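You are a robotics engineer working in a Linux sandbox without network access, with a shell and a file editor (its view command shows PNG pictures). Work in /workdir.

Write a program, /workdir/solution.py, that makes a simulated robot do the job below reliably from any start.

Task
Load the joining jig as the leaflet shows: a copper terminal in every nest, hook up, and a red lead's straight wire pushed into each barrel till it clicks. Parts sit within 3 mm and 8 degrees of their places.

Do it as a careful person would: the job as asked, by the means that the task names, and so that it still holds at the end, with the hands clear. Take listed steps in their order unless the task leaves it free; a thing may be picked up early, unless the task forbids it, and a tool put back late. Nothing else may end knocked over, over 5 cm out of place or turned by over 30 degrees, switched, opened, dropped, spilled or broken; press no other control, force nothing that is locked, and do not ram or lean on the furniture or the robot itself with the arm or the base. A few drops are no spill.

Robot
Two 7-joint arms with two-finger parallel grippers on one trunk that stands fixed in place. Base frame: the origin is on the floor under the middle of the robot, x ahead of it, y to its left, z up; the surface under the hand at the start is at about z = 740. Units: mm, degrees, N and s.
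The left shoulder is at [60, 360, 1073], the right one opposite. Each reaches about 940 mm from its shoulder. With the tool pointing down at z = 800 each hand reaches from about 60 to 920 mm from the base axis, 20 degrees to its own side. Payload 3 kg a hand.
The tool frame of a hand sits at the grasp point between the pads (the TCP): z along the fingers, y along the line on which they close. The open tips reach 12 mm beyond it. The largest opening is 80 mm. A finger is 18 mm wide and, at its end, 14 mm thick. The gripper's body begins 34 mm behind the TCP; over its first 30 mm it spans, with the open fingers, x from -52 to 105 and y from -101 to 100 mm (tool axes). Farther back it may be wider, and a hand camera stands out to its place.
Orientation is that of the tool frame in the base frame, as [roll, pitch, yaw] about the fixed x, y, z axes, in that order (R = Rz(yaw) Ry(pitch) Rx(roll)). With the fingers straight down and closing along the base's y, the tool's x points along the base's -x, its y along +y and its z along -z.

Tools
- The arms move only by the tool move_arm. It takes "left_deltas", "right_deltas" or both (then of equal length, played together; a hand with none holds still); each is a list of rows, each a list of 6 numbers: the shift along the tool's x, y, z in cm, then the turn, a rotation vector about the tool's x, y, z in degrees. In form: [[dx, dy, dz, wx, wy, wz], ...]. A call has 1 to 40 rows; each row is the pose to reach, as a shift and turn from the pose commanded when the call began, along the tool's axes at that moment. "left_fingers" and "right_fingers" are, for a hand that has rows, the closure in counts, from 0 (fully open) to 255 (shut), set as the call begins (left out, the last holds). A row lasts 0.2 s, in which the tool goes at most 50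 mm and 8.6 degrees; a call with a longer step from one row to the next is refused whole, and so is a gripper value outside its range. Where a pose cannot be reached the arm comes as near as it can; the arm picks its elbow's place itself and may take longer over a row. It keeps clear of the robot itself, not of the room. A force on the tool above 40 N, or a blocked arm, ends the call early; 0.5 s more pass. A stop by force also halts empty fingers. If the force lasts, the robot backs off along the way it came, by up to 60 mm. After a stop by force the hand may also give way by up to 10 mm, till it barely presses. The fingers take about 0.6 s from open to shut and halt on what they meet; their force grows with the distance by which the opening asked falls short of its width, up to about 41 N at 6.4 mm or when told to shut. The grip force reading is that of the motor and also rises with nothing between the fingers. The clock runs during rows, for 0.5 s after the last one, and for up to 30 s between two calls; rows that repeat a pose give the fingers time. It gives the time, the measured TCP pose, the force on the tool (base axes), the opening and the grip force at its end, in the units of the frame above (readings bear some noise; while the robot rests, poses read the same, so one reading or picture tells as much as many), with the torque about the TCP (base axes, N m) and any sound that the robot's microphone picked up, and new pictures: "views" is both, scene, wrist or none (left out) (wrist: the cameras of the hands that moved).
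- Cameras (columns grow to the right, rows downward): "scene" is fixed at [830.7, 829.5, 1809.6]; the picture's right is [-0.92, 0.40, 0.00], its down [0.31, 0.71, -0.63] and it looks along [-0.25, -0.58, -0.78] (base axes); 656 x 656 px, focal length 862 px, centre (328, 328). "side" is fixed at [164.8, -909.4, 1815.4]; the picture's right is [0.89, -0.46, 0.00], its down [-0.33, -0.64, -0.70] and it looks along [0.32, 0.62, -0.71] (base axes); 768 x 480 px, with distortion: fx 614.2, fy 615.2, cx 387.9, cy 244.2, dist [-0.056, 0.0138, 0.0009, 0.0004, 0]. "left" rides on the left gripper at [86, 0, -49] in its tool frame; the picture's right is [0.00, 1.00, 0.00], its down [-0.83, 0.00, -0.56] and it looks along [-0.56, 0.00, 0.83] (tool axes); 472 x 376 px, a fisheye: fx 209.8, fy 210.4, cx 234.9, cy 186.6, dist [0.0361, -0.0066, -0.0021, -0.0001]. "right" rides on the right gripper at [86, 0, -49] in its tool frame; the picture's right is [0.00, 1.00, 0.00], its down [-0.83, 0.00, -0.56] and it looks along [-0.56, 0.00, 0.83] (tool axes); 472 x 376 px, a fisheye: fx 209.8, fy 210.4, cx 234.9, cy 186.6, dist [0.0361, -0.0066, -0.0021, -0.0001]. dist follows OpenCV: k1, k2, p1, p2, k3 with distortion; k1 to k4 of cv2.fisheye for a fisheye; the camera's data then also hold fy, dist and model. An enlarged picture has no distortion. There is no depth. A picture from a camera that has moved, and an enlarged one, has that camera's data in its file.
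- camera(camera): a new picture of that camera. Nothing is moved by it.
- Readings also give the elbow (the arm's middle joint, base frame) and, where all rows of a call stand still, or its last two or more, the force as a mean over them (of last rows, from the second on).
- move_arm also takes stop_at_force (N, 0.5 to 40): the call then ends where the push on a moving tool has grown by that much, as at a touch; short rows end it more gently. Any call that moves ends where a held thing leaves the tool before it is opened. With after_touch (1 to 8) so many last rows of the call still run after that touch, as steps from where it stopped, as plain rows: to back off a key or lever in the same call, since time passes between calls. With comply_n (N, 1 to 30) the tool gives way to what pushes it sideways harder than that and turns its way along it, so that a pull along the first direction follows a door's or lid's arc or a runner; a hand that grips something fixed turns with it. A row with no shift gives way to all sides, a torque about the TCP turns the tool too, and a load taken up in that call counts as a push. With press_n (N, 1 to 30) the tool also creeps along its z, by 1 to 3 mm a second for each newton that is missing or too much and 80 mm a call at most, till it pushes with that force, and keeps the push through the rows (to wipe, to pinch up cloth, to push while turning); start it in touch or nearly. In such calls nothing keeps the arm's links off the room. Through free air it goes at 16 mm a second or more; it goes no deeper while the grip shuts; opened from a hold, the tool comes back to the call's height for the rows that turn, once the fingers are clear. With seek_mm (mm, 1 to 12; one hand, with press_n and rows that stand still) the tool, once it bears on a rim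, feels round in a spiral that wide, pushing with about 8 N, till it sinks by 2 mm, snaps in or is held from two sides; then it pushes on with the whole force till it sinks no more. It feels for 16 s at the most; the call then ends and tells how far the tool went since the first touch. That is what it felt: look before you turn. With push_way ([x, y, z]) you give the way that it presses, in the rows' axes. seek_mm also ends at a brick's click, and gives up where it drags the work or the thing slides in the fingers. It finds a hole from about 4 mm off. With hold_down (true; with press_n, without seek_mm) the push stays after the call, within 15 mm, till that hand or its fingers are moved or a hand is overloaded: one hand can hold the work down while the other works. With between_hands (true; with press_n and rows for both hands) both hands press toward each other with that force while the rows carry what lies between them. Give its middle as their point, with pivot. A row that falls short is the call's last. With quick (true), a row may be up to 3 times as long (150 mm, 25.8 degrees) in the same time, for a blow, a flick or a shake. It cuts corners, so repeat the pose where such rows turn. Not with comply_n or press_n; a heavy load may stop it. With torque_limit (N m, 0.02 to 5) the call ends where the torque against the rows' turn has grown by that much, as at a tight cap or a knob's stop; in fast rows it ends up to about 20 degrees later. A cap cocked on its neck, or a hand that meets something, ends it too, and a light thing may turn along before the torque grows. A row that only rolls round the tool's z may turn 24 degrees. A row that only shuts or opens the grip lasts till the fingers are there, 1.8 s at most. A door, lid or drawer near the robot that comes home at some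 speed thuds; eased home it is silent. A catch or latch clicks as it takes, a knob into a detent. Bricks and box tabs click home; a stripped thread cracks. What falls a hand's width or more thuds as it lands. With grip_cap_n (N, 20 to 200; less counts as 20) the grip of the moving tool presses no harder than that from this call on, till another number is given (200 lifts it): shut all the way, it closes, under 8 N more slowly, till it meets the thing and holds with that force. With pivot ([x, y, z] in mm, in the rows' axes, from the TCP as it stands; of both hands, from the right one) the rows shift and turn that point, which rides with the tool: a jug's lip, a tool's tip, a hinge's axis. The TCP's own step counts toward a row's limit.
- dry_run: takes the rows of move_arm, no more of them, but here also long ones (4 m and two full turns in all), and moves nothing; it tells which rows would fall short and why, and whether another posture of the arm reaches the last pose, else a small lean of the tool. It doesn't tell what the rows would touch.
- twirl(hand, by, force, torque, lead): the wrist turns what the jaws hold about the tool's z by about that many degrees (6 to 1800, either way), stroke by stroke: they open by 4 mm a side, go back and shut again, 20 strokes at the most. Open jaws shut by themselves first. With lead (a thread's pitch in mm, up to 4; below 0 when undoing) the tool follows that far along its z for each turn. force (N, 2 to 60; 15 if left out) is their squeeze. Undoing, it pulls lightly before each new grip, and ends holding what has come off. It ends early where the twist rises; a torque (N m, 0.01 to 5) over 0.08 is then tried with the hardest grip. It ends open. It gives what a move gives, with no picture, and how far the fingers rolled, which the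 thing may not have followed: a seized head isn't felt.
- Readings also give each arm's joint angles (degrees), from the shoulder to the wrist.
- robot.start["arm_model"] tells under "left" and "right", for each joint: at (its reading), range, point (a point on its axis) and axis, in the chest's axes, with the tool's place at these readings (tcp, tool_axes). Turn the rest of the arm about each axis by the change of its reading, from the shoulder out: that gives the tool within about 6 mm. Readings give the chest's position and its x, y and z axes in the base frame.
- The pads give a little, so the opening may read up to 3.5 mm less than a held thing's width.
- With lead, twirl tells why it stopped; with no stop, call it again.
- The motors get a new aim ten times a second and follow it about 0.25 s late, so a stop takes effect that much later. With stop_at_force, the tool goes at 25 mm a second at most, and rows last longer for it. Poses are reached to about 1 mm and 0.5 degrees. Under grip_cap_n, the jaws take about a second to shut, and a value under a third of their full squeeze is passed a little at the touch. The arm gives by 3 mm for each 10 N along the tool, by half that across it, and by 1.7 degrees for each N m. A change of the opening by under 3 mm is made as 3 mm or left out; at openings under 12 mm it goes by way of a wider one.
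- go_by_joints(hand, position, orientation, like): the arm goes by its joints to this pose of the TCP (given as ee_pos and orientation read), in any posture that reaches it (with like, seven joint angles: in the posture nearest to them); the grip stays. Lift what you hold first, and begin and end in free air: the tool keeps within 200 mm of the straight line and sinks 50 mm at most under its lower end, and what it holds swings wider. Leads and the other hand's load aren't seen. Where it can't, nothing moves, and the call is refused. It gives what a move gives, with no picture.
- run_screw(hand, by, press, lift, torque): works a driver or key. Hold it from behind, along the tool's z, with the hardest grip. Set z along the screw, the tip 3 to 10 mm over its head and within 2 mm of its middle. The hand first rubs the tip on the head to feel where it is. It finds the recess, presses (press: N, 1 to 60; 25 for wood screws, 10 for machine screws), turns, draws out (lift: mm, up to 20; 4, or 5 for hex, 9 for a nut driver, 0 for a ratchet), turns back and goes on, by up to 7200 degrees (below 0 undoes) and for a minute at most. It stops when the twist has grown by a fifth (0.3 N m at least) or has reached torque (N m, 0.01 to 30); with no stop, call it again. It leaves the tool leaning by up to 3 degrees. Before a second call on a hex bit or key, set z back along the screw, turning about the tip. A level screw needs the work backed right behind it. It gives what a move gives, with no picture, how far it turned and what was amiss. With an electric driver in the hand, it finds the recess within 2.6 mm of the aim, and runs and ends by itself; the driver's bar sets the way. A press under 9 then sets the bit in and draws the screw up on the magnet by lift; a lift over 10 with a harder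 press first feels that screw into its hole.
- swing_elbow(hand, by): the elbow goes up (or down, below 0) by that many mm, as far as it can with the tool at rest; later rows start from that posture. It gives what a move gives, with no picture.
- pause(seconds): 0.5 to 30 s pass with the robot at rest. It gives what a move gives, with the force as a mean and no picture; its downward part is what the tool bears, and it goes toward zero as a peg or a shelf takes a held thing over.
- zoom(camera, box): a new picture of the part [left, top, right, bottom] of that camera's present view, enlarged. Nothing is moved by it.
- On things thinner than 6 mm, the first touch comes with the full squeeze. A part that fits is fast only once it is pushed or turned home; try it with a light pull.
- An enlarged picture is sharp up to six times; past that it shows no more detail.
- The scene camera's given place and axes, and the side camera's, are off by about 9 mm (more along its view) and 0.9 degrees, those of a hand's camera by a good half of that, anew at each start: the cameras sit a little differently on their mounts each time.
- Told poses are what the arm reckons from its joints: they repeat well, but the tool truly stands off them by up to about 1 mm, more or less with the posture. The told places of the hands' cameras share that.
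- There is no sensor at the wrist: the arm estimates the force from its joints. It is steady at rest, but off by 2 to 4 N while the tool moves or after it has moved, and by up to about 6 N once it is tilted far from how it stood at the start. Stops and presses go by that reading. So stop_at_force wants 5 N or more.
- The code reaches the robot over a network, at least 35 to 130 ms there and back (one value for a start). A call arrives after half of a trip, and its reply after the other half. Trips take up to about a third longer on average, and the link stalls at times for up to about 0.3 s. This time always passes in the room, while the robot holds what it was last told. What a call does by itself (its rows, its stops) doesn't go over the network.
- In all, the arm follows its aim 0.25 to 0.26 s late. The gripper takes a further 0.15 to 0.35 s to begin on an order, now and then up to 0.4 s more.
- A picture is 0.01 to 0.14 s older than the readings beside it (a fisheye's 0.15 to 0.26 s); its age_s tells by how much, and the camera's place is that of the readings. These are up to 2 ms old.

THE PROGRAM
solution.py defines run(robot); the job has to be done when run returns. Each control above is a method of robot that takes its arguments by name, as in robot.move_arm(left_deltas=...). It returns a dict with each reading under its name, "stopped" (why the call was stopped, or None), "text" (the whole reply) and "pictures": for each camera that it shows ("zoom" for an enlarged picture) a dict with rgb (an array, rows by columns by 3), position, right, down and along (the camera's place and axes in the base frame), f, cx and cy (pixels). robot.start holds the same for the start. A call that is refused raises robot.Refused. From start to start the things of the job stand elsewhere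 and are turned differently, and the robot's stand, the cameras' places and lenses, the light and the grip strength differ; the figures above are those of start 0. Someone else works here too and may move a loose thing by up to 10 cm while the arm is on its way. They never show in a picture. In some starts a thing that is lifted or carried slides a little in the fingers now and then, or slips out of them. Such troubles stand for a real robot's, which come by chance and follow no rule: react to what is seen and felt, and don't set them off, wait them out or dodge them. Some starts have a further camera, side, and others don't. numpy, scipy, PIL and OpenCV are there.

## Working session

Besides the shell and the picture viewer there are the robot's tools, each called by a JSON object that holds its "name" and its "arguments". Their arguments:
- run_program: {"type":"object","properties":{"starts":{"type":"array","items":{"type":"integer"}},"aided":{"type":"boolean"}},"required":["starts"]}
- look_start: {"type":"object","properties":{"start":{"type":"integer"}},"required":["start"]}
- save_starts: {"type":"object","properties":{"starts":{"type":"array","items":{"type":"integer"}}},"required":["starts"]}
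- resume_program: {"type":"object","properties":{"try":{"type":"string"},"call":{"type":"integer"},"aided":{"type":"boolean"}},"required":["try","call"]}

Start 0 reads:
clock: 0.0
left_ee_pos: [491.9, 266.4, 1029.7]
left_orientation: [-180.0, 0.0, 180.0]
left_ft_force: [0.0, 0.0, 0.0]
left_moment: [0.0, 0.0, 0.0]
left_width: 80.0
left_grip_force: 0.0
left_joint angles: [5.8, -15.4, 6.3, 141.9, 2.1, 53.4, 10.6]
left_elbow: [53.9, 351.2, 1399.0]
right_ee_pos: [571.9, -226.4, 1040.7]
right_orientation: [-180.0, 0.0, 180.0]
right_ft_force: [0.0, 0.0, 0.0]
right_moment: [0.0, 0.0, 0.0]
right_width: 80.0
right_grip_force: 0.0
right_joint angles: [8.3, -1.3, 6.3, 124.8, 0.2, 56.5, 14.5]
right_elbow: [133.0, -339.8, 1390.9]
chest position: [0.0, 0.0, 1073.0]
chest axes: [[1.0, 0.0004, 0.0], [-0.0004, 1.0, 0.0], [0.0, 0.0, 1.0]]
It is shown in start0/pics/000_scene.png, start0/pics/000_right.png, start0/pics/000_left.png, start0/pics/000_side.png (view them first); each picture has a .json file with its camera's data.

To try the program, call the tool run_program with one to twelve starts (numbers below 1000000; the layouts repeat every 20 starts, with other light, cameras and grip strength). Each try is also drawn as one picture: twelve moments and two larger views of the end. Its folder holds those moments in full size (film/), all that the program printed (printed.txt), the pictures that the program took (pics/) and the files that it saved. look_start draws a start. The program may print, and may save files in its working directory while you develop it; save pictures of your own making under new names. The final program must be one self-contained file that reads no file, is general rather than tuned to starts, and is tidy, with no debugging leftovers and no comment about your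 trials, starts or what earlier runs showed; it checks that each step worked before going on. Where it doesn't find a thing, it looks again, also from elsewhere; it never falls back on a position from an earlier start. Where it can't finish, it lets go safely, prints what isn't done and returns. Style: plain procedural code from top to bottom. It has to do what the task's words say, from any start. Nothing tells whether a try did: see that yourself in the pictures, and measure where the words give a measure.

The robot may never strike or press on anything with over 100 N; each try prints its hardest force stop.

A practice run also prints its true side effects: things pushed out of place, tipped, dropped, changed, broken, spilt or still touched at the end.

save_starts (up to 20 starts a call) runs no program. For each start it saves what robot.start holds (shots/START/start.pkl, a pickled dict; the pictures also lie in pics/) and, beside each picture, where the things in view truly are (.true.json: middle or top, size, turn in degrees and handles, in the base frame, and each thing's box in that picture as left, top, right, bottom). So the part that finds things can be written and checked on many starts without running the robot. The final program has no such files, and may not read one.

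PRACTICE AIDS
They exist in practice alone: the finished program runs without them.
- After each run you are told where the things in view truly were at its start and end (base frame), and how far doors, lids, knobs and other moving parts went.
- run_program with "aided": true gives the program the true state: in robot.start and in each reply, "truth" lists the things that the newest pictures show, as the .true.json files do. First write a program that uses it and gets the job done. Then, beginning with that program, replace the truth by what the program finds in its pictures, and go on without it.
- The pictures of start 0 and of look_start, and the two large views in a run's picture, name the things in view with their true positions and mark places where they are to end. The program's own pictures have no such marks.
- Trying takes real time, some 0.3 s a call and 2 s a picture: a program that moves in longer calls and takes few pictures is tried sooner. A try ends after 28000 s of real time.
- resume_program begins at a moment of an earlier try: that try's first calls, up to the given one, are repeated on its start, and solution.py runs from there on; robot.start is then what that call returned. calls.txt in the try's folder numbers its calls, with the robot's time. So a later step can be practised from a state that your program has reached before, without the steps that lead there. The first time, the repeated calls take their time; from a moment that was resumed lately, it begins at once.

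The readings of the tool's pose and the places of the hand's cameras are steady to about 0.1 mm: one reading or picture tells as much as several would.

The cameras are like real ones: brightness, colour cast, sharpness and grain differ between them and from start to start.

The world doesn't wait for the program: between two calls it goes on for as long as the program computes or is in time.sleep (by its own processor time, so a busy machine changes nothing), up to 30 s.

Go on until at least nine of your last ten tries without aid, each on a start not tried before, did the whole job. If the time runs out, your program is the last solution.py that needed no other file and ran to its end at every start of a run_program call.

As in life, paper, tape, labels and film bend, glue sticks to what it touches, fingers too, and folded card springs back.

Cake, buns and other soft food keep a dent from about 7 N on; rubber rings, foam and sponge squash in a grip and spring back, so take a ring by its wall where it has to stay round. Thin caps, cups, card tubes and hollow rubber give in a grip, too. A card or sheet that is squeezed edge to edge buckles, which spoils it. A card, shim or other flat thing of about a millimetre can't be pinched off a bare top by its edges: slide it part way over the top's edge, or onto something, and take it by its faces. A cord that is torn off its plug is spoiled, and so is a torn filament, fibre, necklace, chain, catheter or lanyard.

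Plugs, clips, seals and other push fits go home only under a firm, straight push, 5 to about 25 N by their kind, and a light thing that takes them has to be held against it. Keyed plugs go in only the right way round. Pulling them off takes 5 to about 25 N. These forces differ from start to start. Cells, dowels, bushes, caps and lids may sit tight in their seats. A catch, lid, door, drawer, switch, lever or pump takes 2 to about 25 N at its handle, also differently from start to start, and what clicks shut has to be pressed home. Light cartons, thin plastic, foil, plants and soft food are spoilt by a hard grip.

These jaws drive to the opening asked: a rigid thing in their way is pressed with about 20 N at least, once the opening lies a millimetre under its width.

```bash
cd /workdir && ls -laR . | head -50 && cat start0/pics/*.json | head -150; nproc; free -g; python3 -c "import cv2, scipy, numpy; print(cv2.__version__, scipy.__version__, numpy.__version__)"; pip list 2>/dev/null
```

```text
.:
total 16
drwxr-xr-x  4 agent agent 4096 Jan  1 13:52 .
drwxr-xr-x 22 root  root  4096 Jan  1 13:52 ..
drwxr-xr-x  2 agent agent 4096 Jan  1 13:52 pics
drwxr-xr-x  3 agent agent 4096 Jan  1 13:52 start0

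./pics:
total 8
drwxr-xr-x 2 agent agent 4096 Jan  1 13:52 .
drwxr-xr-x 4 agent agent 4096 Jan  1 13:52 ..

./start0:
total 12
drwxr-xr-x 3 agent agent 4096 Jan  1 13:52 .
drwxr-xr-x 4 agent agent 4096 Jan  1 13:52 ..
drwxr-xr-x 2 agent agent 4096 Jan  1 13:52 pics

./start0/pics:
total 1536
drwxr-xr-x 2 agent agent   4096 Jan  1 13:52 .
drwxr-xr-x 3 agent agent   4096 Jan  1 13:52 ..
-rw-r--r-- 1 agent agent    271 Jan  1  1970 000_left.json
-rw-r--r-- 1 agent agent 248129 Jan  1  1970 000_left.png
-rw-r--r-- 1 agent agent    272 Jan  1  1970 000_right.json
-rw-r--r-- 1 agent agent 277087 Jan  1  1970 000_right.png
-rw-r--r-- 1 agent agent    196 Jan  1  1970 000_scene.json
-rw-r--r-- 1 agent agent 556107 Jan  1  1970 000_scene.png
-rw-r--r-- 1 agent agent    274 Jan  1  1970 000_side.json
-rw-r--r-- 1 agent agent 459841 Jan  1  1970 000_side.png
{"position": [405.9, 266.4, 1078.0], "right": [-0.0003, 1.0, 0.0001], "down": [0.8266, 0.0002, 0.5628], "along": [0.5628, 0.0004, -0.8266], "f": 209.8, "cx": 234.9, "cy": 186.6, "fy": 210.4, "dist": [0.0361, -0.0066, -0.0021, -0.0001], "model": "fisheye", "age_s": 0.228}{"position": [485.8, -226.4, 1089.3], "right": [-0.0002, 1.0, 0.0003], "down": [0.8268, 0.0001, 0.5626], "along": [0.5626, 0.0004, -0.8268], "f": 209.8, "cx": 234.9, "cy": 186.6, "fy": 210.4, "dist": [0.0361, -0.0066, -0.0021, -0.0001], "model": "fisheye", "age_s": 0.224}{"position": [830.7, 829.5, 1809.6], "right": [-0.9158, 0.4015, 0.0], "down": [0.3113, 0.7101, -0.6315], "along": [-0.2536, -0.5783, -0.7754], "f": 862.4, "cx": 328.0, "cy": 328.0, "age_s": 0.099}{"position": [164.8, -909.4, 1815.4], "right": [0.8903, -0.4554, 0.0], "down": [-0.3256, -0.6365, -0.6992], "along": [0.3184, 0.6225, -0.7149], "f": 614.2, "cx": 387.9, "cy": 244.2, "fy": 615.2, "dist":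 [-0.056, 0.0138, 0.0009, 0.0004, 0], "model": "radial", "age_s": 0.083}2
               total        used        free      shared  buff/cache   available
Mem:               3           0           3           0           0           3
Swap:              0           0           0
4.12.0 1.16.1 2.3.5
```

View /workdir/start0/pics/000_scene.png

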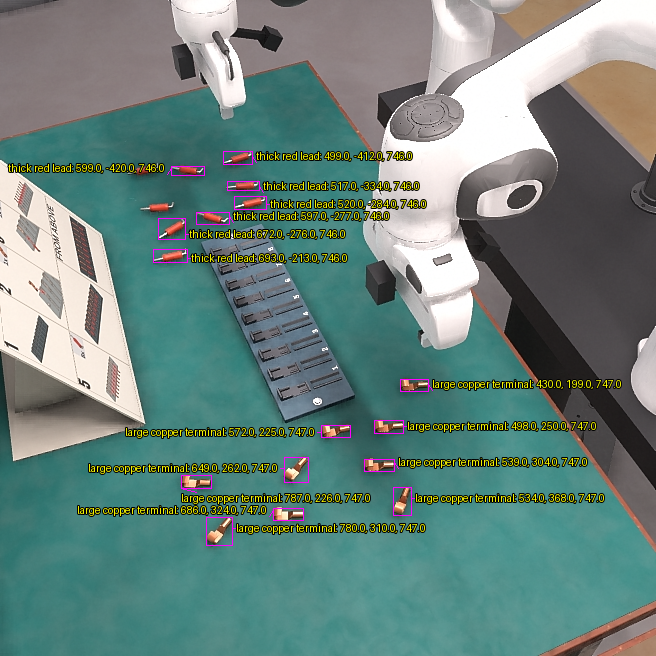

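View /workdir/start0/pics/000_right.png

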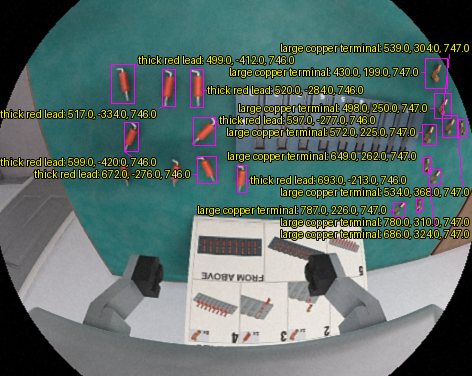

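View /workdir/start0/pics/000_left.png

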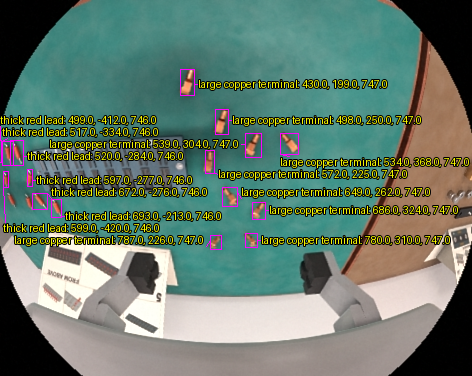

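View /workdir/start0/pics/000_side.png

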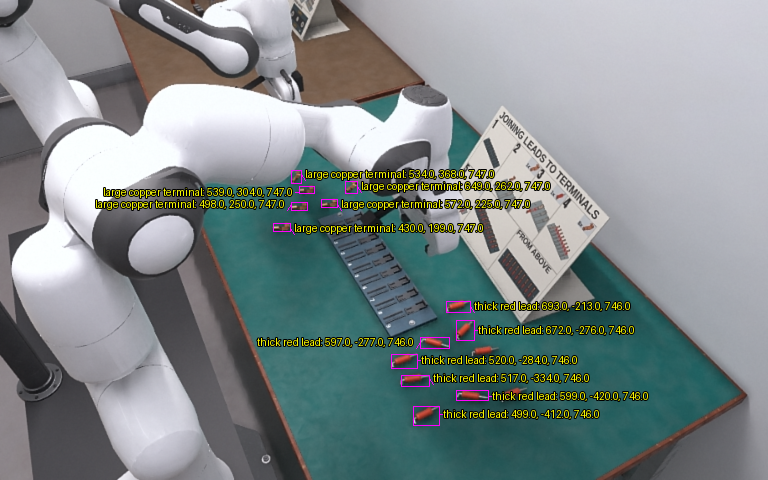

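{"name": "save_starts", "arguments": {"starts": [0,1,2,3,4,5,6,7,8,9,10,11,12,13,14,15,16,17,18,19]}}

```text
shots/0: start.pkl, pics/000_scene.true.json, pics/000_right.true.json, pics/000_left.true.json, pics/000_side.true.json
shots/1: start.pkl, pics/000_scene.true.json, pics/000_right.true.json, pics/000_left.true.json, pics/000_side.true.json
shots/2: start.pkl, pics/000_scene.true.json, pics/000_right.true.json, pics/000_left.true.json, pics/000_side.true.json
shots/3: start.pkl, pics/000_scene.true.json, pics/000_right.true.json, pics/000_left.true.json, pics/000_side.true.json
shots/4: start.pkl, pics/000_scene.true.json, pics/000_right.true.json, pics/000_left.true.json, pics/000_side.true.json
shots/5: start.pkl, pics/000_scene.true.json, pics/000_right.true.json, pics/000_left.true.json, pics/000_side.true.json
shots/6: start.pkl, pics/000_scene.true.json, pics/000_right.true.json, pics/000_left.true.json, pics/000_side.true.json
shots/7: start.pkl, pics/000_scene.true.json, pics/000_right.true.json, pics/000_left.true.json, pics/000_side.true.json
shots/8: start.pkl, pics/000_scene.true.json, pics/000_right.true.json, pics/000_left.true.json, pics/000_side.true.json
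shots/9: start.pkl, pics/000_scene.true.json, pics/000_right.true.json, pics/000_left.true.json, pics/000_side.true.json
shots/10: start.pkl, pics/000_scene.true.json, pics/000_right.true.json, pics/000_left.true.json, pics/000_side.true.json
shots/11: start.pkl, pics/000_scene.true.json, pics/000_right.true.json, pics/000_left.true.json, pics/000_side.true.json
shots/12: start.pkl, pics/000_scene.true.json, pics/000_right.true.json, pics/000_left.true.json, pics/000_side.true.json
shots/13: start.pkl, pics/000_scene.true.json, pics/000_right.true.json, pics/000_left.true.json, pics/000_side.true.json
shots/14: start.pkl, pics/000_scene.true.json, pics/000_right.true.json, pics/000_left.true.json, pics/000_side.true.json
shots/15: start.pkl, pics/000_scene.true.json, pics/000_right.true.json, pics/000_left.true.json, pics/000_side.true.json
shots/16: start.pkl, pics/000_scene.true.json, pics/000_right.true.json, pics/000_left.true.json, pics/000_side.true.json
shots/17: start.pkl, pics/000_scene.true.json, pics/000_right.true.json, pics/000_left.true.json, pics/000_side.true.json
shots/18: start.pkl, pics/000_scene.true.json, pics/000_right.true.json, pics/000_left.true.json, pics/000_side.true.json
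shots/19: start.pkl, pics/000_scene.true.json, pics/000_right.true.json, pics/000_left.true.json, pics/000_side.true.json
```

```bash
cd /workdir && ls shots/0 shots/0/pics; cat shots/0/pics/000_scene.true.json; python3 -c "
import pickle
s=pickle.load(open('shots/0/start.pkl','rb'))
for k,v in s.items():
    if k=='pictures':
        for c,p in v.items(): print(c,{kk:(vv if kk!='rgb' else vv.shape) for kk,vv in p.items()})
    else: print(k,v)
"; for i in $(seq 0 19); do ls shots/$i/pics/*.png | wc -l; done | tr '\n' ' '
```

```text
shots/0:
pics
start.pkl

shots/0/pics:
000_left.json
000_left.png
000_left.true.json
000_right.json
000_right.png
000_right.true.json
000_scene.json
000_scene.png
000_scene.true.json
000_side.json
000_side.png
000_side.true.json
{"time_s": 0.0, "things": [{"name": "large copper terminal", "centre": [430.0, 199.0, 747.0], "size": [12.0, 14.0, 41.0], "yaw": -109.0, "tilt": 90, "foot_top_z": [740.0, 754.0], "box": [400, 379, 428, 391]}, {"name": "large copper terminal", "centre": [498.0, 250.0, 747.0], "size": [12.0, 14.0, 41.0], "yaw": -108.0, "tilt": 90, "foot_top_z": [740.0, 754.0], "box": [374, 420, 403, 433]}, {"name": "large copper terminal", "centre": [534.0, 368.0, 747.0], "size": [12.0, 14.0, 41.0], "yaw": -46.0, "tilt": 90, "foot_top_z": [740.0, 754.0], "box": [393, 487, 411, 515]}, {"name": "large copper terminal", "centre": [572.0, 225.0, 747.0], "size": [12.0, 14.0, 41.0], "yaw": -101.0, "tilt": 90, "foot_top_z": [740.0, 754.0], "box": [321, 425, 350, 437]}, {"name": "large copper terminal", "centre": [539.0, 304.0, 747.0], "size": [12.0, 14.0, 41.0], "yaw": -111.0, "tilt": 90, "foot_top_z": [740.0, 754.0], "box": [364, 459, 394, 471]}, {"name": "large copper terminal", "centre": [649.0, 262.0, 747.0], "size": [12.0, 14.0, 41.0],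 "yaw": -61.0, "tilt": 90, "foot_top_z": [740.0, 754.0], "box": [284, 457, 308, 482]}, {"name": "large copper terminal", "centre": [787.0, 226.0, 747.0], "size": [12.0, 14.0, 41.0], "yaw": -117.0, "tilt": 90, "foot_top_z": [740.0, 754.0], "box": [181, 475, 211, 488]}, {"name": "large copper terminal", "centre": [780.0, 310.0, 747.0], "size": [12.0, 14.0, 41.0], "yaw": -59.0, "tilt": 90, "foot_top_z": [740.0, 754.0], "box": [206, 517, 232, 545]}, {"name": "large copper terminal", "centre": [686.0, 324.0, 747.0], "size": [12.0, 14.0, 41.0], "yaw": -113.0, "tilt": 90, "foot_top_z": [740.0, 754.0], "box": [273, 508, 303, 520]}, {"name": "thick red lead", "centre": [520.0, -284.0, 746.0], "size": [17.0, 13.0, 61.0], "yaw": -94.0, "tilt": 90, "foot_top_z": [740.0, 753.0], "box": [234, 196, 266, 209]}, {"name": "thick red lead", "centre": [517.0, -334.0, 746.0], "size": [17.0, 13.0, 61.0], "yaw": -107.0, "tilt": 90, "foot_top_z": [740.0, 753.0], "box": [227, 181, 259, 190]}, {"name": "thick red lead", "centre": [499.0, -412.0, 746.0], "size": [17.0, 13.0, 61.0], "yaw": -88.0, "tilt": 90, "foot_top_z": [740.0, 753.0], "box": [223, 151, 252, 164]}, {"name": "thick red lead", "centre": [693.0, -213.0, 746.0], "size": [17.0, 13.0, 61.0], "yaw": -96.0, "tilt": 90, "foot_top_z": [740.0, 753.0], "box": [153, 249, 187, 262]}, {"name": "thick red lead", "centre": [597.0, -277.0, 746.0], "size": [17.0, 13.0, 61.0], "yaw": -137.0, "tilt": 90, "foot_top_z": [740.0, 753.0], "box": [196, 212, 229, 224]}, {"name": "thick red lead", "centre": [599.0, -420.0, 746.0], "size": [17.0, 13.0, 61.0], "yaw": -127.0, "tilt": 90, "foot_top_z": [740.0, 753.0], "box": [171, 166, 204, 175]}, {"name": "thick red lead", "centre": [672.0, -276.0, 746.0], "size": [17.0, 13.0, 61.0], "yaw": -70.0, "tilt": 90, "foot_top_z":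 [740.0, 753.0], "box": [158, 218, 185, 239]}]}stopped None
text clock: 0.0
left_ee_pos: [491.9, 266.4, 1029.7]
left_orientation: [-180.0, 0.0, 180.0]
left_ft_force: [0.0, 0.0, 0.0]
left_moment: [0.0, 0.0, 0.0]
left_width: 80.0
left_grip_force: 0.0
left_joint angles: [5.8, -15.4, 6.3, 141.9, 2.1, 53.4, 10.6]
left_elbow: [53.9, 351.2, 1399.0]
right_ee_pos: [571.9, -226.4, 1040.7]
right_orientation: [-180.0, 0.0, 180.0]
right_ft_force: [0.0, 0.0, 0.0]
right_moment: [0.0, 0.0, 0.0]
right_width: 80.0
right_grip_force: 0.0
right_joint angles: [8.3, -1.3, 6.3, 124.8, 0.2, 56.5, 14.5]
right_elbow: [133.0, -339.8, 1390.9]
chest position: [0.0, 0.0, 1073.0]
chest axes: [[1.0, 0.0004, 0.0], [-0.0004, 1.0, 0.0], [0.0, 0.0, 1.0]]
clock 0.0
left_ee_pos [491.9, 266.4, 1029.7]
left_orientation [-180.0, 0.0, 180.0]
left_ft_force [0.0, 0.0, 0.0]
left_moment [0.0, 0.0, 0.0]
left_width 80.0
left_grip_force 0.0
left_joint angles [5.8, -15.4, 6.3, 141.9, 2.1, 53.4, 10.6]
left_elbow [53.9, 351.2, 1399.0]
right_ee_pos [571.9, -226.4, 1040.7]
right_orientation [-180.0, 0.0, 180.0]
right_ft_force [0.0, 0.0, 0.0]
right_moment [0.0, 0.0, 0.0]
right_width 80.0
right_grip_force 0.0
right_joint angles [8.3, -1.3, 6.3, 124.8, 0.2, 56.5, 14.5]
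right_elbow [133.0, -339.8, 1390.9]
chest position [0.0, 0.0, 1073.0]
chest axes [[1.0, 0.0004, 0.0], [-0.0004, 1.0, 0.0], [0.0, 0.0, 1.0]]
scene {'position': array([ 830.7,  829.5, 1809.6]), 'right': array([-0.9158,  0.4015,  0.    ]), 'down': array([ 0.3113,  0.7101, -0.6315]), 'along': array([-0.2536, -0.5783, -0.7754]), 'f': 862.4, 'cx': 328.0, 'cy': 328.0, 'age_s': 0.099, 'rgb': (656, 656, 3)}
right {'position': array([ 485.8, -226.4, 1089.3]), 'right': array([-2.e-04,  1.e+00,  3.e-04]), 'down': array([8.268e-01, 1.000e-04, 5.626e-01]), 'along': array([ 5.626e-01,  4.000e-04, -8.268e-01]), 'f': 209.8, 'cx': 234.9, 'cy': 186.6, 'fy': 210.4, 'dist': array([ 0.0361, -0.0066, -0.0021, -0.0001]), 'model': 'fisheye', 'age_s': 0.224, 'rgb': (376, 472, 3)}
left {'position': array([ 405.9,  266.4, 1078. ]), 'right': array([-3.e-04,  1.e+00,  1.e-04]), 'down': array([8.266e-01, 2.000e-04, 5.628e-01]), 'along': array([ 5.628e-01,  4.000e-04, -8.266e-01]), 'f': 209.8, 'cx': 234.9, 'cy': 186.6, 'fy': 210.4, 'dist': array([ 0.0361, -0.0066, -0.0021, -0.0001]), 'model': 'fisheye', 'age_s': 0.228, 'rgb': (376, 472, 3)}
side {'position': array([ 164.8, -909.4, 1815.4]), 'right': array([ 0.8903, -0.4554,  0.    ]), 'down': array([-0.3256, -0.6365, -0.6992]), 'along': array([ 0.3184,  0.6225, -0.7149]), 'f': 614.2, 'cx': 387.9, 'cy': 244.2, 'fy': 615.2, 'dist': array([-0.056 ,  0.0138,  0.0009,  0.0004,  0.    ]), 'model': 'radial', 'age_s': 0.083, 'rgb': (480, 768, 3)}
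arm_model {'left': {'at': [5.77, -15.35, 6.33, 141.88, 2.08, 53.41, 10.63], 'range': [[-164.0, 164.0], [-99.0, 99.0], [-164.0, 164.0], [6.0, 174.0], [-164.0, 164.0], [-33.0, 179.0], [-209.0, 119.0]], 'point': [[60.0, 360.0, 0.0], [60.0, 360.0, 0.0], [-23.2, 368.4, 304.7], [54.5, 351.4, 326.4], [405.3, 282.5, 163.7], [405.3, 282.5, 163.7], [491.8, 266.3, 56.7]], 'axis': [[0.0, 0.0, -1.0], [0.1005, 0.9949, 0.0], [0.2634, -0.0266, -0.9643], [0.2056, 0.9782, 0.0292], [-0.7891, 0.1481, 0.5962], [0.1845, 0.9828, 0.0], [0.0, 0.0, 1.0]], 'slides': [False, False, False, False, False, False, False], 'tcp': [491.8, 266.3, -43.3], 'tool_axes': [[-1.0, 0.0, 0.0], [0.0, 1.0, 0.0], [0.0, 0.0, -1.0]]}, 'right': {'at': [8.26, -1.35, 6.31, 124.84, 0.19, 56.51, 14.49], 'range': [[-164.0, 164.0], [-99.0, 99.0], [-164.0, 164.0], [6.0, 174.0], [-164.0, 164.0], [-33.0, 179.0], [-209.0, 119.0]], 'point': [[60.0, -360.0, 0.0], [60.0, -360.0, 0.0], [52.7, -361.1, 315.9], [132.5, -340.3, 317.8], [486.6, -248.6, 174.7], [486.6, -248.6, 174.7], [571.7, -226.6, 67.7]], 'axis': [[0.0, 0.0, 1.0], [-0.1437, 0.9896, 0.0], [-0.0232, -0.0034, 0.9997], [-0.2517, 0.9678, -0.0026], [0.8074, 0.2085, -0.5519], [-0.2499, 0.9683, 0.0002], [-0.0002, 0.0001, -1.0]], 'slides': [False, False, False, False, False, False, False], 'tcp': [571.7, -226.6, -32.3], 'tool_axes': [[-1.0, 0.0004, 0.0002], [0.0004, 1.0, 0.0001], [-0.0002, 0.0001, -1.0]]}}
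4 4 4 4 4 4 4 4 4 4 4 4 4 4 4 4 4 4 4 4 
```

```bash
cd /workdir && mkdir -p v && python3 -c "
import cv2,numpy as np
for k in range(0,20,10):
    ims=[cv2.resize(cv2.imread(f'shots/{i}/pics/000_scene.png'),(400,400),interpolation=cv2.INTER_AREA) for i in range(k,k+10)]
    cv2.imwrite(f'v/m{k}.png',np.vstack([np.hstack(ims[:5]),np.hstack(ims[5:])]))
"
```

```text
(no output)
```

View /workdir/v/m0.png

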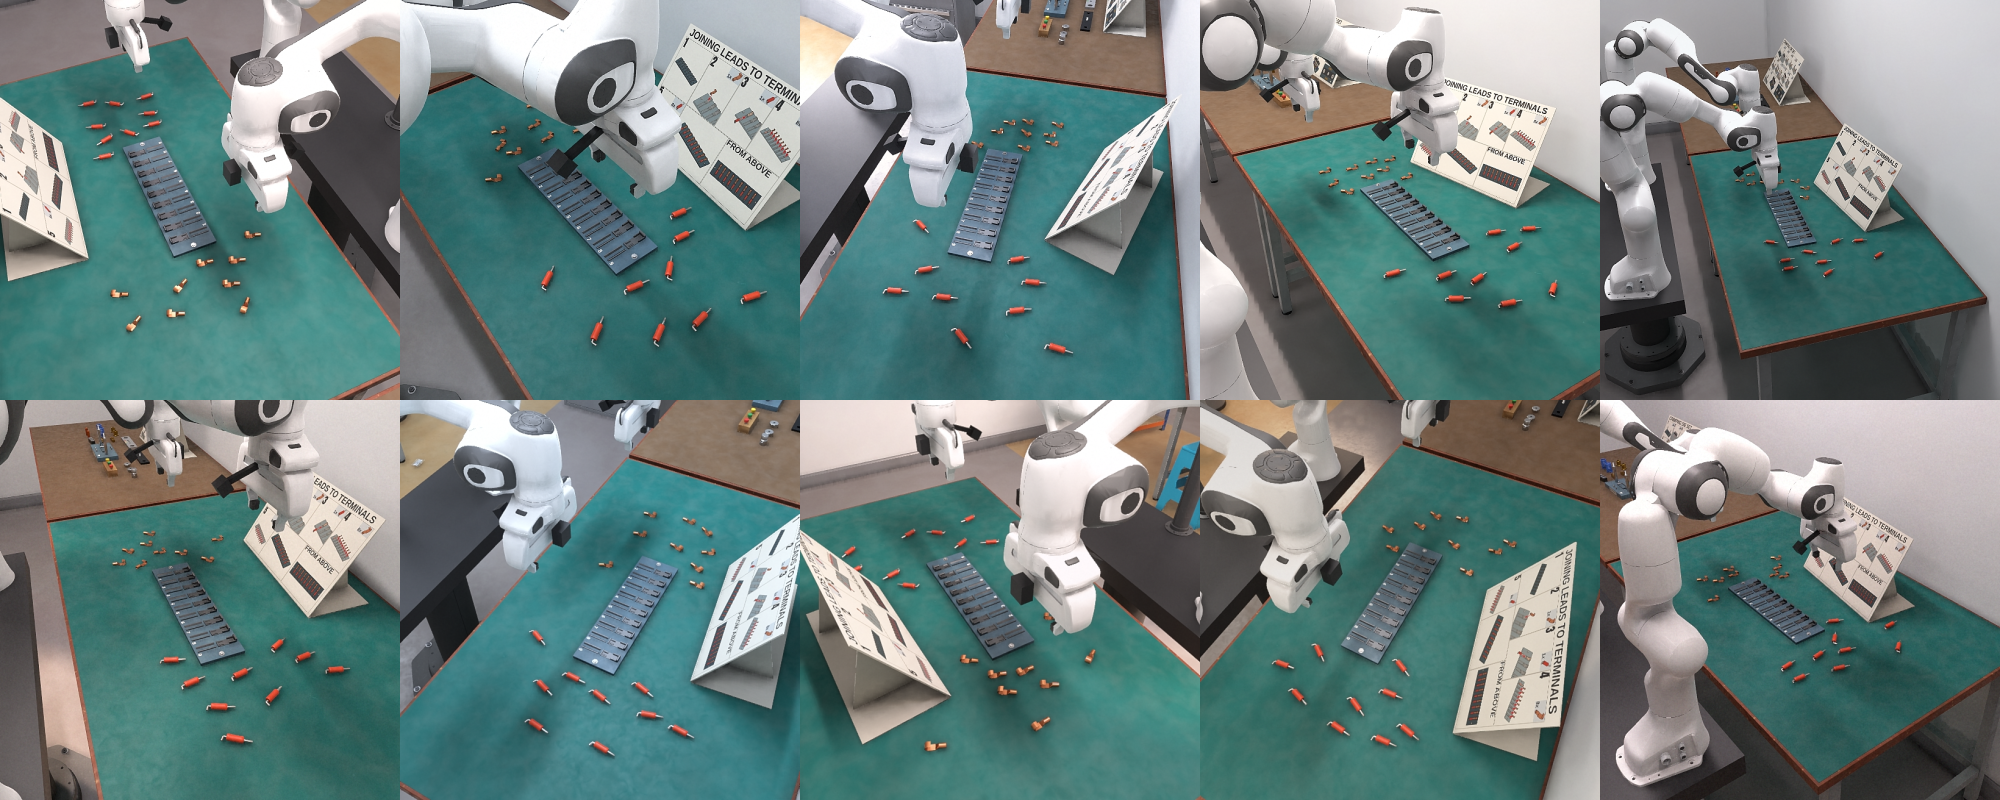

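View /workdir/v/m10.png

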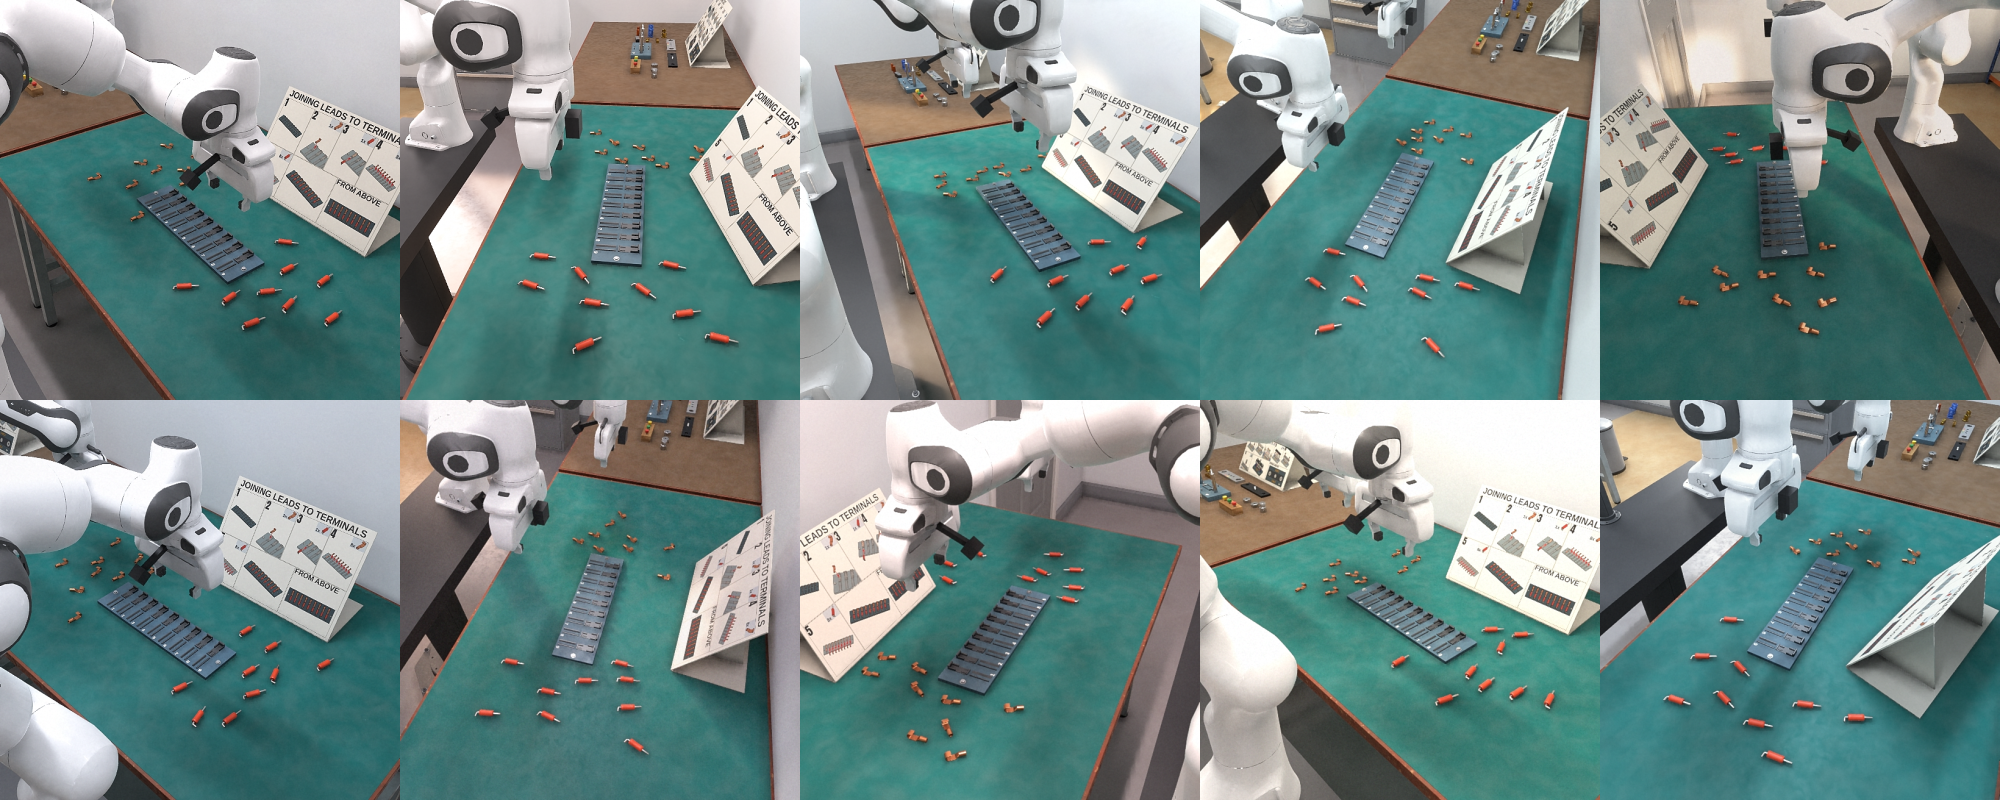

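```bash
cd /workdir && python3 -c "
import json,pickle,glob,numpy as np
for i in range(20):
    th={}
    for f in glob.glob(f'shots/{i}/pics/*.true.json'):
        for t in json.load(open(f))['things']:
            th[(t['name'],tuple(t['centre']))]=t
    s=pickle.load(open(f'shots/{i}/start.pkl','rb'))
    print(i,s['left_ee_pos'],s['right_ee_pos'],s['left_orientation'],s['chest position'],list(s['pictures']))
    for n in sorted(set(k[0] for k in th)):
        L=[t for k,t in th.items() if k[0]==n]
        c=np.array([t['centre'] for t in L]); y=[t['yaw'] for t in L]
        print('   ',n,len(L),L[0]['size'],c.min(0),c.max(0),min(y),max(y),set(t.get('tilt') for t in L))
"
```

```text
0 [491.9, 266.4, 1029.7] [571.9, -226.4, 1040.7] [-180.0, 0.0, 180.0] [0.0, 0.0, 1073.0] ['scene', 'right', 'left', 'side']
    large copper terminal 9 [12.0, 14.0, 41.0] [430. 199. 747.] [787. 368. 747.] -117.0 -46.0 {90}
    thick red lead 7 [17.0, 13.0, 61.0] [ 499. -420.  746.] [ 693. -213.  746.] -137.0 -70.0 {90}
1 [635.4, 274.3, 989.0] [601.7, -243.1, 1075.7] [180.0, 0.0, -179.9] [0.1, -0.1, 1073.1] ['scene', 'right', 'left', 'side']
    large copper terminal 9 [12.0, 14.0, 41.0] [553. 169. 747.] [902. 380. 747.] -116.0 -38.0 {90}
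    thick red lead 7 [17.0, 13.0, 61.0] [ 507. -398.  746.] [ 841. -144.  746.] -102.0 -51.0 {90}
2 [549.8, 295.7, 1074.5] [570.1, -306.6, 1065.0] [180.0, 0.1, -180.0] [-0.2, -0.2, 1073.0] ['scene', 'right', 'left', 'side']
    large copper terminal 9 [12.0, 14.0, 41.0] [481. 147. 747.] [722. 312. 747.] -127.0 -78.0 {90}
    thick red lead 7 [17.0, 13.0, 61.0] [ 427. -471.  746.] [ 750. -209.  746.] -126.0 -64.0 {90}
3 [489.6, 299.3, 1004.5] [578.9, -177.4, 1061.5] [-180.0, 0.1, 179.9] [0.1, 0.0, 1073.1] ['scene', 'right', 'left', 'side']
    large copper terminal 9 [12.0, 14.0, 41.0] [567. 227. 747.] [800. 400. 747.] -133.0 -61.0 {90}
    thick red lead 7 [17.0, 13.0, 61.0] [ 514. -389.  746.] [ 830. -161.  746.] -120.0 -79.0 {90}
4 [550.4, 175.3, 1001.9] [500.4, -295.6, 1023.2] [-179.9, 0.0, -179.9] [-0.0, -0.1, 1073.0] ['scene', 'right', 'left', 'side']
    large copper terminal 9 [12.0, 14.0, 41.0] [494.  -5. 747.] [758. 272. 747.] -127.0 -70.0 {90}
    thick red lead 7 [17.0, 13.0, 61.0] [ 517. -503.  746.] [ 761. -275.  746.] -118.0 -64.0 {90}
5 [600.0, 304.3, 1006.2] [659.4, -146.3, 1089.6] [180.0, -0.1, 180.0] [-0.0, -0.2, 1072.9] ['scene', 'right', 'left', 'side']
    large copper terminal 9 [12.0, 14.0, 41.0] [438. 231. 747.] [785. 457. 747.] -134.0 -60.0 {90}
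    thick red lead 7 [17.0, 13.0, 61.0] [ 465. -372.  746.] [ 759. -136.  746.] -124.0 -66.0 {90}
6 [538.7, 329.5, 1062.6] [577.6, -176.5, 1088.1] [-179.9, 0.0, 179.9] [-0.1, -0.1, 1073.1] ['scene', 'right', 'left', 'side']
    large copper terminal 9 [12.0, 14.0, 41.0] [543. 153. 747.] [803. 447. 747.] -121.0 -63.0 {90}
    thick red lead 7 [17.0, 13.0, 61.0] [ 513. -374.  746.] [ 857. -163.  746.] -115.0 -74.0 {90}
7 [604.6, 303.4, 996.9] [563.9, -203.1, 1035.3] [-180.0, 0.0, 180.0] [-0.1, 0.0, 1072.9] ['scene', 'right', 'left', 'side']
    large copper terminal 9 [12.0, 14.0, 41.0] [434. 136. 747.] [829. 371. 747.] -127.0 -61.0 {90}
    thick red lead 7 [17.0, 13.0, 61.0] [ 419. -397.  746.] [ 739. -158.  746.] -129.0 -66.0 {90}
8 [517.8, 267.6, 1081.0] [517.8, -217.8, 1027.1] [-179.9, 0.0, -179.7] [-0.1, 0.1, 1073.1] ['scene', 'right', 'left', 'side']
    large copper terminal 9 [12.0, 14.0, 41.0] [431. 138. 747.] [802. 355. 747.] -109.0 -76.0 {90}
    thick red lead 7 [17.0, 13.0, 61.0] [ 420. -405.  746.] [ 702. -202.  746.] -123.0 -83.0 {90}
9 [529.7, 309.1, 986.6] [595.8, -267.5, 1034.2] [180.0, 0.0, 179.9] [0.1, 0.1, 1072.9] ['scene', 'right', 'left', 'side']
    large copper terminal 9 [12.0, 14.0, 41.0] [445. 131. 747.] [785. 298. 747.] -132.0 -80.0 {90}
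    thick red lead 7 [17.0, 13.0, 61.0] [ 437. -392.  746.] [ 690. -204.  746.] -118.0 -47.0 {90}
10 [597.5, 178.2, 1074.9] [594.0, -340.6, 1022.2] [-179.9, 0.0, 180.0] [0.1, -0.1, 1072.9] ['scene', 'right', 'left', 'side']
    large copper terminal 9 [12.0, 14.0, 41.0] [578.  15. 747.] [898. 280. 747.] -143.0 -60.0 {90}
    thick red lead 7 [17.0, 13.0, 61.0] [ 536. -453.  746.] [ 831. -276.  746.] -136.0 -77.0 {90}
11 [462.2, 257.6, 1018.9] [567.4, -209.1, 1043.7] [180.0, 0.0, -179.9] [0.0, -0.1, 1072.9] ['scene', 'right', 'left', 'side']
    large copper terminal 9 [12.0, 14.0, 41.0] [557. 243. 747.] [904. 432. 747.] -146.0 -78.0 {90}
    thick red lead 7 [17.0, 13.0, 61.0] [ 505. -375.  746.] [ 803. -166.  746.] -139.0 -59.0 {90}
12 [492.5, 147.2, 1056.8] [487.6, -260.0, 1086.1] [-180.0, 0.0, -179.9] [-0.0, 0.1, 1073.1] ['scene', 'right', 'left', 'side']
    large copper terminal 9 [12.0, 14.0, 41.0] [429. 128. 747.] [820. 252. 747.] -131.0 -57.0 {90}
    thick red lead 7 [17.0, 13.0, 61.0] [ 431. -438.  746.] [ 808. -245.  746.] -112.0 -62.0 {90}
13 [504.7, 359.7, 1074.4] [520.0, -111.4, 1005.0] [180.0, 0.0, -179.9] [-0.0, 0.0, 1073.0] ['scene', 'right', 'left', 'side']
    large copper terminal 9 [12.0, 14.0, 41.0] [545. 264. 747.] [784. 434. 747.] -114.0 -48.0 {90}
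    thick red lead 7 [17.0, 13.0, 61.0] [ 558. -388.  746.] [ 811. -184.  746.] -118.0 -55.0 {90}
14 [549.0, 214.7, 1010.9] [535.4, -230.2, 1087.0] [180.0, 0.0, 180.0] [-0.0, 0.2, 1073.0] ['scene', 'right', 'left', 'side']
    large copper terminal 9 [12.0, 14.0, 41.0] [472. 160. 747.] [793. 377. 747.] -127.0 -78.0 {90}
    thick red lead 7 [17.0, 13.0, 61.0] [ 434. -379.  746.] [ 723. -203.  746.] -101.0 -60.0 {90}
15 [635.4, 287.3, 1003.0] [448.9, -255.4, 1079.1] [-180.0, 0.0, -180.0] [-0.1, -0.1, 1073.0] ['scene', 'right', 'left', 'side']
    large copper terminal 9 [12.0, 14.0, 41.0] [438. 124. 747.] [740. 344. 747.] -139.0 -69.0 {90}
    thick red lead 7 [17.0, 13.0, 61.0] [ 431. -391.  746.] [ 717. -239.  746.] -118.0 -77.0 {90}
16 [583.3, 322.5, 1031.2] [503.0, -115.1, 1072.4] [180.0, 0.0, 179.9] [-0.2, -0.1, 1073.0] ['scene', 'right', 'left', 'side']
    large copper terminal 9 [12.0, 14.0, 41.0] [510. 146. 747.] [824. 414. 747.] -134.0 -37.0 {90}
    thick red lead 7 [17.0, 13.0, 61.0] [ 475. -415.  746.] [ 786. -199.  746.] -101.0 -76.0 {90}
17 [600.7, 241.9, 1070.7] [602.7, -290.0, 1037.0] [180.0, 0.0, 180.0] [-0.1, 0.0, 1073.1] ['scene', 'right', 'left', 'side']
    large copper terminal 9 [12.0, 14.0, 41.0] [449. 167. 747.] [780. 349. 747.] -132.0 -49.0 {90}
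    thick red lead 7 [17.0, 13.0, 61.0] [ 476. -434.  746.] [ 811. -177.  746.] -108.0 -67.0 {90}
18 [617.2, 162.9, 1013.6] [468.3, -255.0, 1075.2] [-179.8, 0.0, -179.9] [0.0, 0.1, 1073.1] ['scene', 'right', 'left', 'side']
    large copper terminal 9 [12.0, 14.0, 41.0] [498.  92. 747.] [877. 274. 747.] -135.0 -72.0 {90}
    thick red lead 7 [17.0, 13.0, 61.0] [ 483. -503.  746.] [ 758. -246.  746.] -129.0 -66.0 {90}
19 [634.9, 276.3, 984.7] [607.1, -202.2, 1069.4] [-180.0, 0.1, -179.9] [0.0, -0.1, 1072.8] ['scene', 'right', 'left', 'side']
    large copper terminal 9 [12.0, 14.0, 41.0] [490. 133. 747.] [822. 331. 747.] -115.0 -50.0 {90}
    thick red lead 7 [17.0, 13.0, 61.0] [ 483. -451.  746.] [ 866. -204.  746.] -111.0 -64.0 {90}
```

```bash
cd /workdir && cat > solution.py <<'EOF'
import numpy as np, cv2
from scipy.spatial.transform import Rotation as Rot

def save(name, pic):
    cv2.imwrite(name + '.png', pic['rgb'][:, :, ::-1])

def run(robot):
    s = robot.start
    print([k for k in s])
    print(dir(robot))
    if 'truth' in s:
        print(s['truth'])
    r = robot.zoom(camera='side', box=[440, 100, 620, 330]); save('leaflet', r['pictures']['zoom'])
    print(r['text']); print({k: (v if k != 'rgb' else v.shape) for k, v in r['pictures']['zoom'].items()})
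    r = robot.zoom(camera='right', box=[180, 210, 380, 350]); save('leaflet2', r['pictures']['zoom'])
    print(r['text']); print({k: (v if k != 'rgb' else v.shape) for k, v in r['pictures']['zoom'].items()})
    r = robot.zoom(camera='scene', box=[250, 320, 360, 430]); save('jig', r['pictures']['zoom'])
    r = robot.zoom(camera='scene', box=[270, 410, 410, 540]); save('term', r['pictures']['zoom'])
    r = robot.zoom(camera='scene', box=[130, 140, 270, 270]); save('leads', r['pictures']['zoom'])
    print(r['text']); print({k: (v if k != 'rgb' else v.shape) for k, v in r['pictures']['zoom'].items()})
    if 'truth' in r:
        print(r['truth'])
EOF
```

```text
(no output)
```

{"name": "run_program", "arguments": {"starts": [0], "aided": true}}

```text
start 0: the program ran to its end; ended at 0 s after 5 calls; force stops 0; side effects: none; picture: runs/002_start0/film.png
truly, at the start (base frame, mm): large copper terminal middle [430.0, 199.0, 747.0], turned -109.0 degrees; large copper terminal middle [498.0, 250.0, 747.0], turned -108.0 degrees; large copper terminal middle [534.0, 368.0, 747.0], turned -46.0 degrees; large copper terminal middle [572.0, 225.0, 747.0], turned -101.0 degrees; large copper terminal middle [539.0, 304.0, 747.0], turned -111.0 degrees; large copper terminal middle [649.0, 262.0, 747.0], turned -61.0 degrees; large copper terminal middle [787.0, 226.0, 747.0], turned -117.0 degrees; large copper terminal middle [780.0, 310.0, 747.0], turned -59.0 degrees; large copper terminal middle [686.0, 324.0, 747.0], turned -113.0 degrees; thick red lead middle [520.0, -284.0, 746.0], turned -94.0 degrees; thick red lead middle [517.0, -334.0, 746.0], turned -107.0 degrees; thick red lead middle [499.0, -412.0, 746.0], turned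 -88.0 degrees; thick red lead middle [693.0, -213.0, 746.0], turned -96.0 degrees; thick red lead middle [597.0, -277.0, 746.0], turned -137.0 degrees; thick red lead middle [599.0, -420.0, 746.0], turned -127.0 degrees; thick red lead middle [672.0, -276.0, 746.0], turned -70.0 degrees
truly, at the end (base frame, mm): large copper terminal middle [430.0, 199.0, 747.0], turned -109.0 degrees; large copper terminal middle [498.0, 250.0, 747.0], turned -108.0 degrees; large copper terminal middle [534.0, 368.0, 747.0], turned -46.0 degrees; large copper terminal middle [572.0, 225.0, 747.0], turned -101.0 degrees; large copper terminal middle [539.0, 304.0, 747.0], turned -111.0 degrees; large copper terminal middle [649.0, 262.0, 747.0], turned -61.0 degrees; large copper terminal middle [787.0, 226.0, 747.0], turned -117.0 degrees; large copper terminal middle [780.0, 310.0, 747.0], turned -59.0 degrees; large copper terminal middle [686.0, 324.0, 747.0], turned -113.0 degrees; thick red lead middle [520.0, -284.0, 746.0], turned -94.0 degrees; thick red lead middle [517.0, -334.0, 746.0], turned -107.0 degrees; thick red lead middle [499.0, -412.0, 746.0], turned -88.0 degrees; thick red lead middle [693.0, -213.0, 746.0], turned -96.0 degrees; thick red lead middle [597.0, -277.0, 746.0], turned -137.0 degrees; thick red lead middle [599.0, -420.0, 746.0], turned -127.0 degrees; thick red lead middle [672.0, -276.0, 746.0], turned -70.0 degrees
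36, -0.5783, -0.7754]), 'f': 4041.1, 'cx': 927.8, 'cy': 904.3, 'age_s': 0.08, 'rgb': (656, 656, 3)}
[{'name': 'large copper terminal', 'centre': [430.0, 199.0, 747.0], 'size': [12.0, 14.0, 41.0], 'yaw': -109.0, 'tilt': 90, 'foot_top_z': [740.0, 754.0]}, {'name': 'large copper terminal', 'centre': [498.0, 250.0, 747.0], 'size': [12.0, 14.0, 41.0], 'yaw': -108.0, 'tilt': 90, 'foot_top_z': [740.0, 754.0]}, {'name': 'large copper terminal', 'centre': [534.0, 368.0, 747.0], 'size': [12.0, 14.0, 41.0], 'yaw': -46.0, 'tilt': 90, 'foot_top_z': [740.0, 754.0]}, {'name': 'large copper terminal', 'centre': [572.0, 225.0, 747.0], 'size': [12.0, 14.0, 41.0], 'yaw': -101.0, 'tilt': 90, 'foot_top_z': [740.0, 754.0]}, {'name': 'large copper terminal', 'centre': [539.0, 304.0, 747.0], 'size': [12.0, 14.0, 41.0], 'yaw': -111.0, 'tilt': 90, 'foot_top_z': [740.0, 754.0]}, {'name': 'large copper terminal', 'centre': [649.0, 262.0, 747.0], 'size': [12.0, 14.0, 41.0], 'yaw': -61.0, 'tilt': 90, 'foot_top_z': [740.0, 754.0]}, {'name': 'large copper terminal', 'centre': [787.0, 226.0, 747.0], 'size': [12.0, 14.0, 41.0], 'yaw': -117.0, 'tilt': 90, 'foot_top_z': [740.0, 754.0]}, {'name': 'large copper terminal', 'centre': [780.0, 310.0, 747.0], 'size': [12.0, 14.0, 41.0], 'yaw': -59.0, 'tilt': 90, 'foot_top_z': [740.0, 754.0]}, {'name': 'large copper terminal', 'centre': [686.0, 324.0, 747.0], 'size': [12.0, 14.0, 41.0], 'yaw': -113.0, 'tilt': 90, 'foot_top_z': [740.0, 754.0]}, {'name': 'thick red lead', 'centre': [520.0, -284.0, 746.0], 'size': [17.0, 13.0, 61.0], 'yaw': -94.0, 'tilt': 90, 'foot_top_z': [740.0, 753.0]}, {'name': 'thick red lead', 'centre': [517.0, -334.0, 746.0], 'size': [17.0, 13.0, 61.0], 'yaw': -107.0, 'tilt': 90, 'foot_top_z': [740.0, 753.0]}, {'name': 'thick red lead', 'centre':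 [499.0, -412.0, 746.0], 'size': [17.0, 13.0, 61.0], 'yaw': -88.0, 'tilt': 90, 'foot_top_z': [740.0, 753.0]}, {'name': 'thick red lead', 'centre': [693.0, -213.0, 746.0], 'size': [17.0, 13.0, 61.0], 'yaw': -96.0, 'tilt': 90, 'foot_top_z': [740.0, 753.0]}, {'name': 'thick red lead', 'centre': [597.0, -277.0, 746.0], 'size': [17.0, 13.0, 61.0], 'yaw': -137.0, 'tilt': 90, 'foot_top_z': [740.0, 753.0]}, {'name': 'thick red lead', 'centre': [599.0, -420.0, 746.0], 'size': [17.0, 13.0, 61.0], 'yaw': -127.0, 'tilt': 90, 'foot_top_z': [740.0, 753.0]}, {'name': 'thick red lead', 'centre': [672.0, -276.0, 746.0], 'size': [17.0, 13.0, 61.0], 'yaw': -70.0, 'tilt': 90, 'foot_top_z': [740.0, 753.0]}]
```

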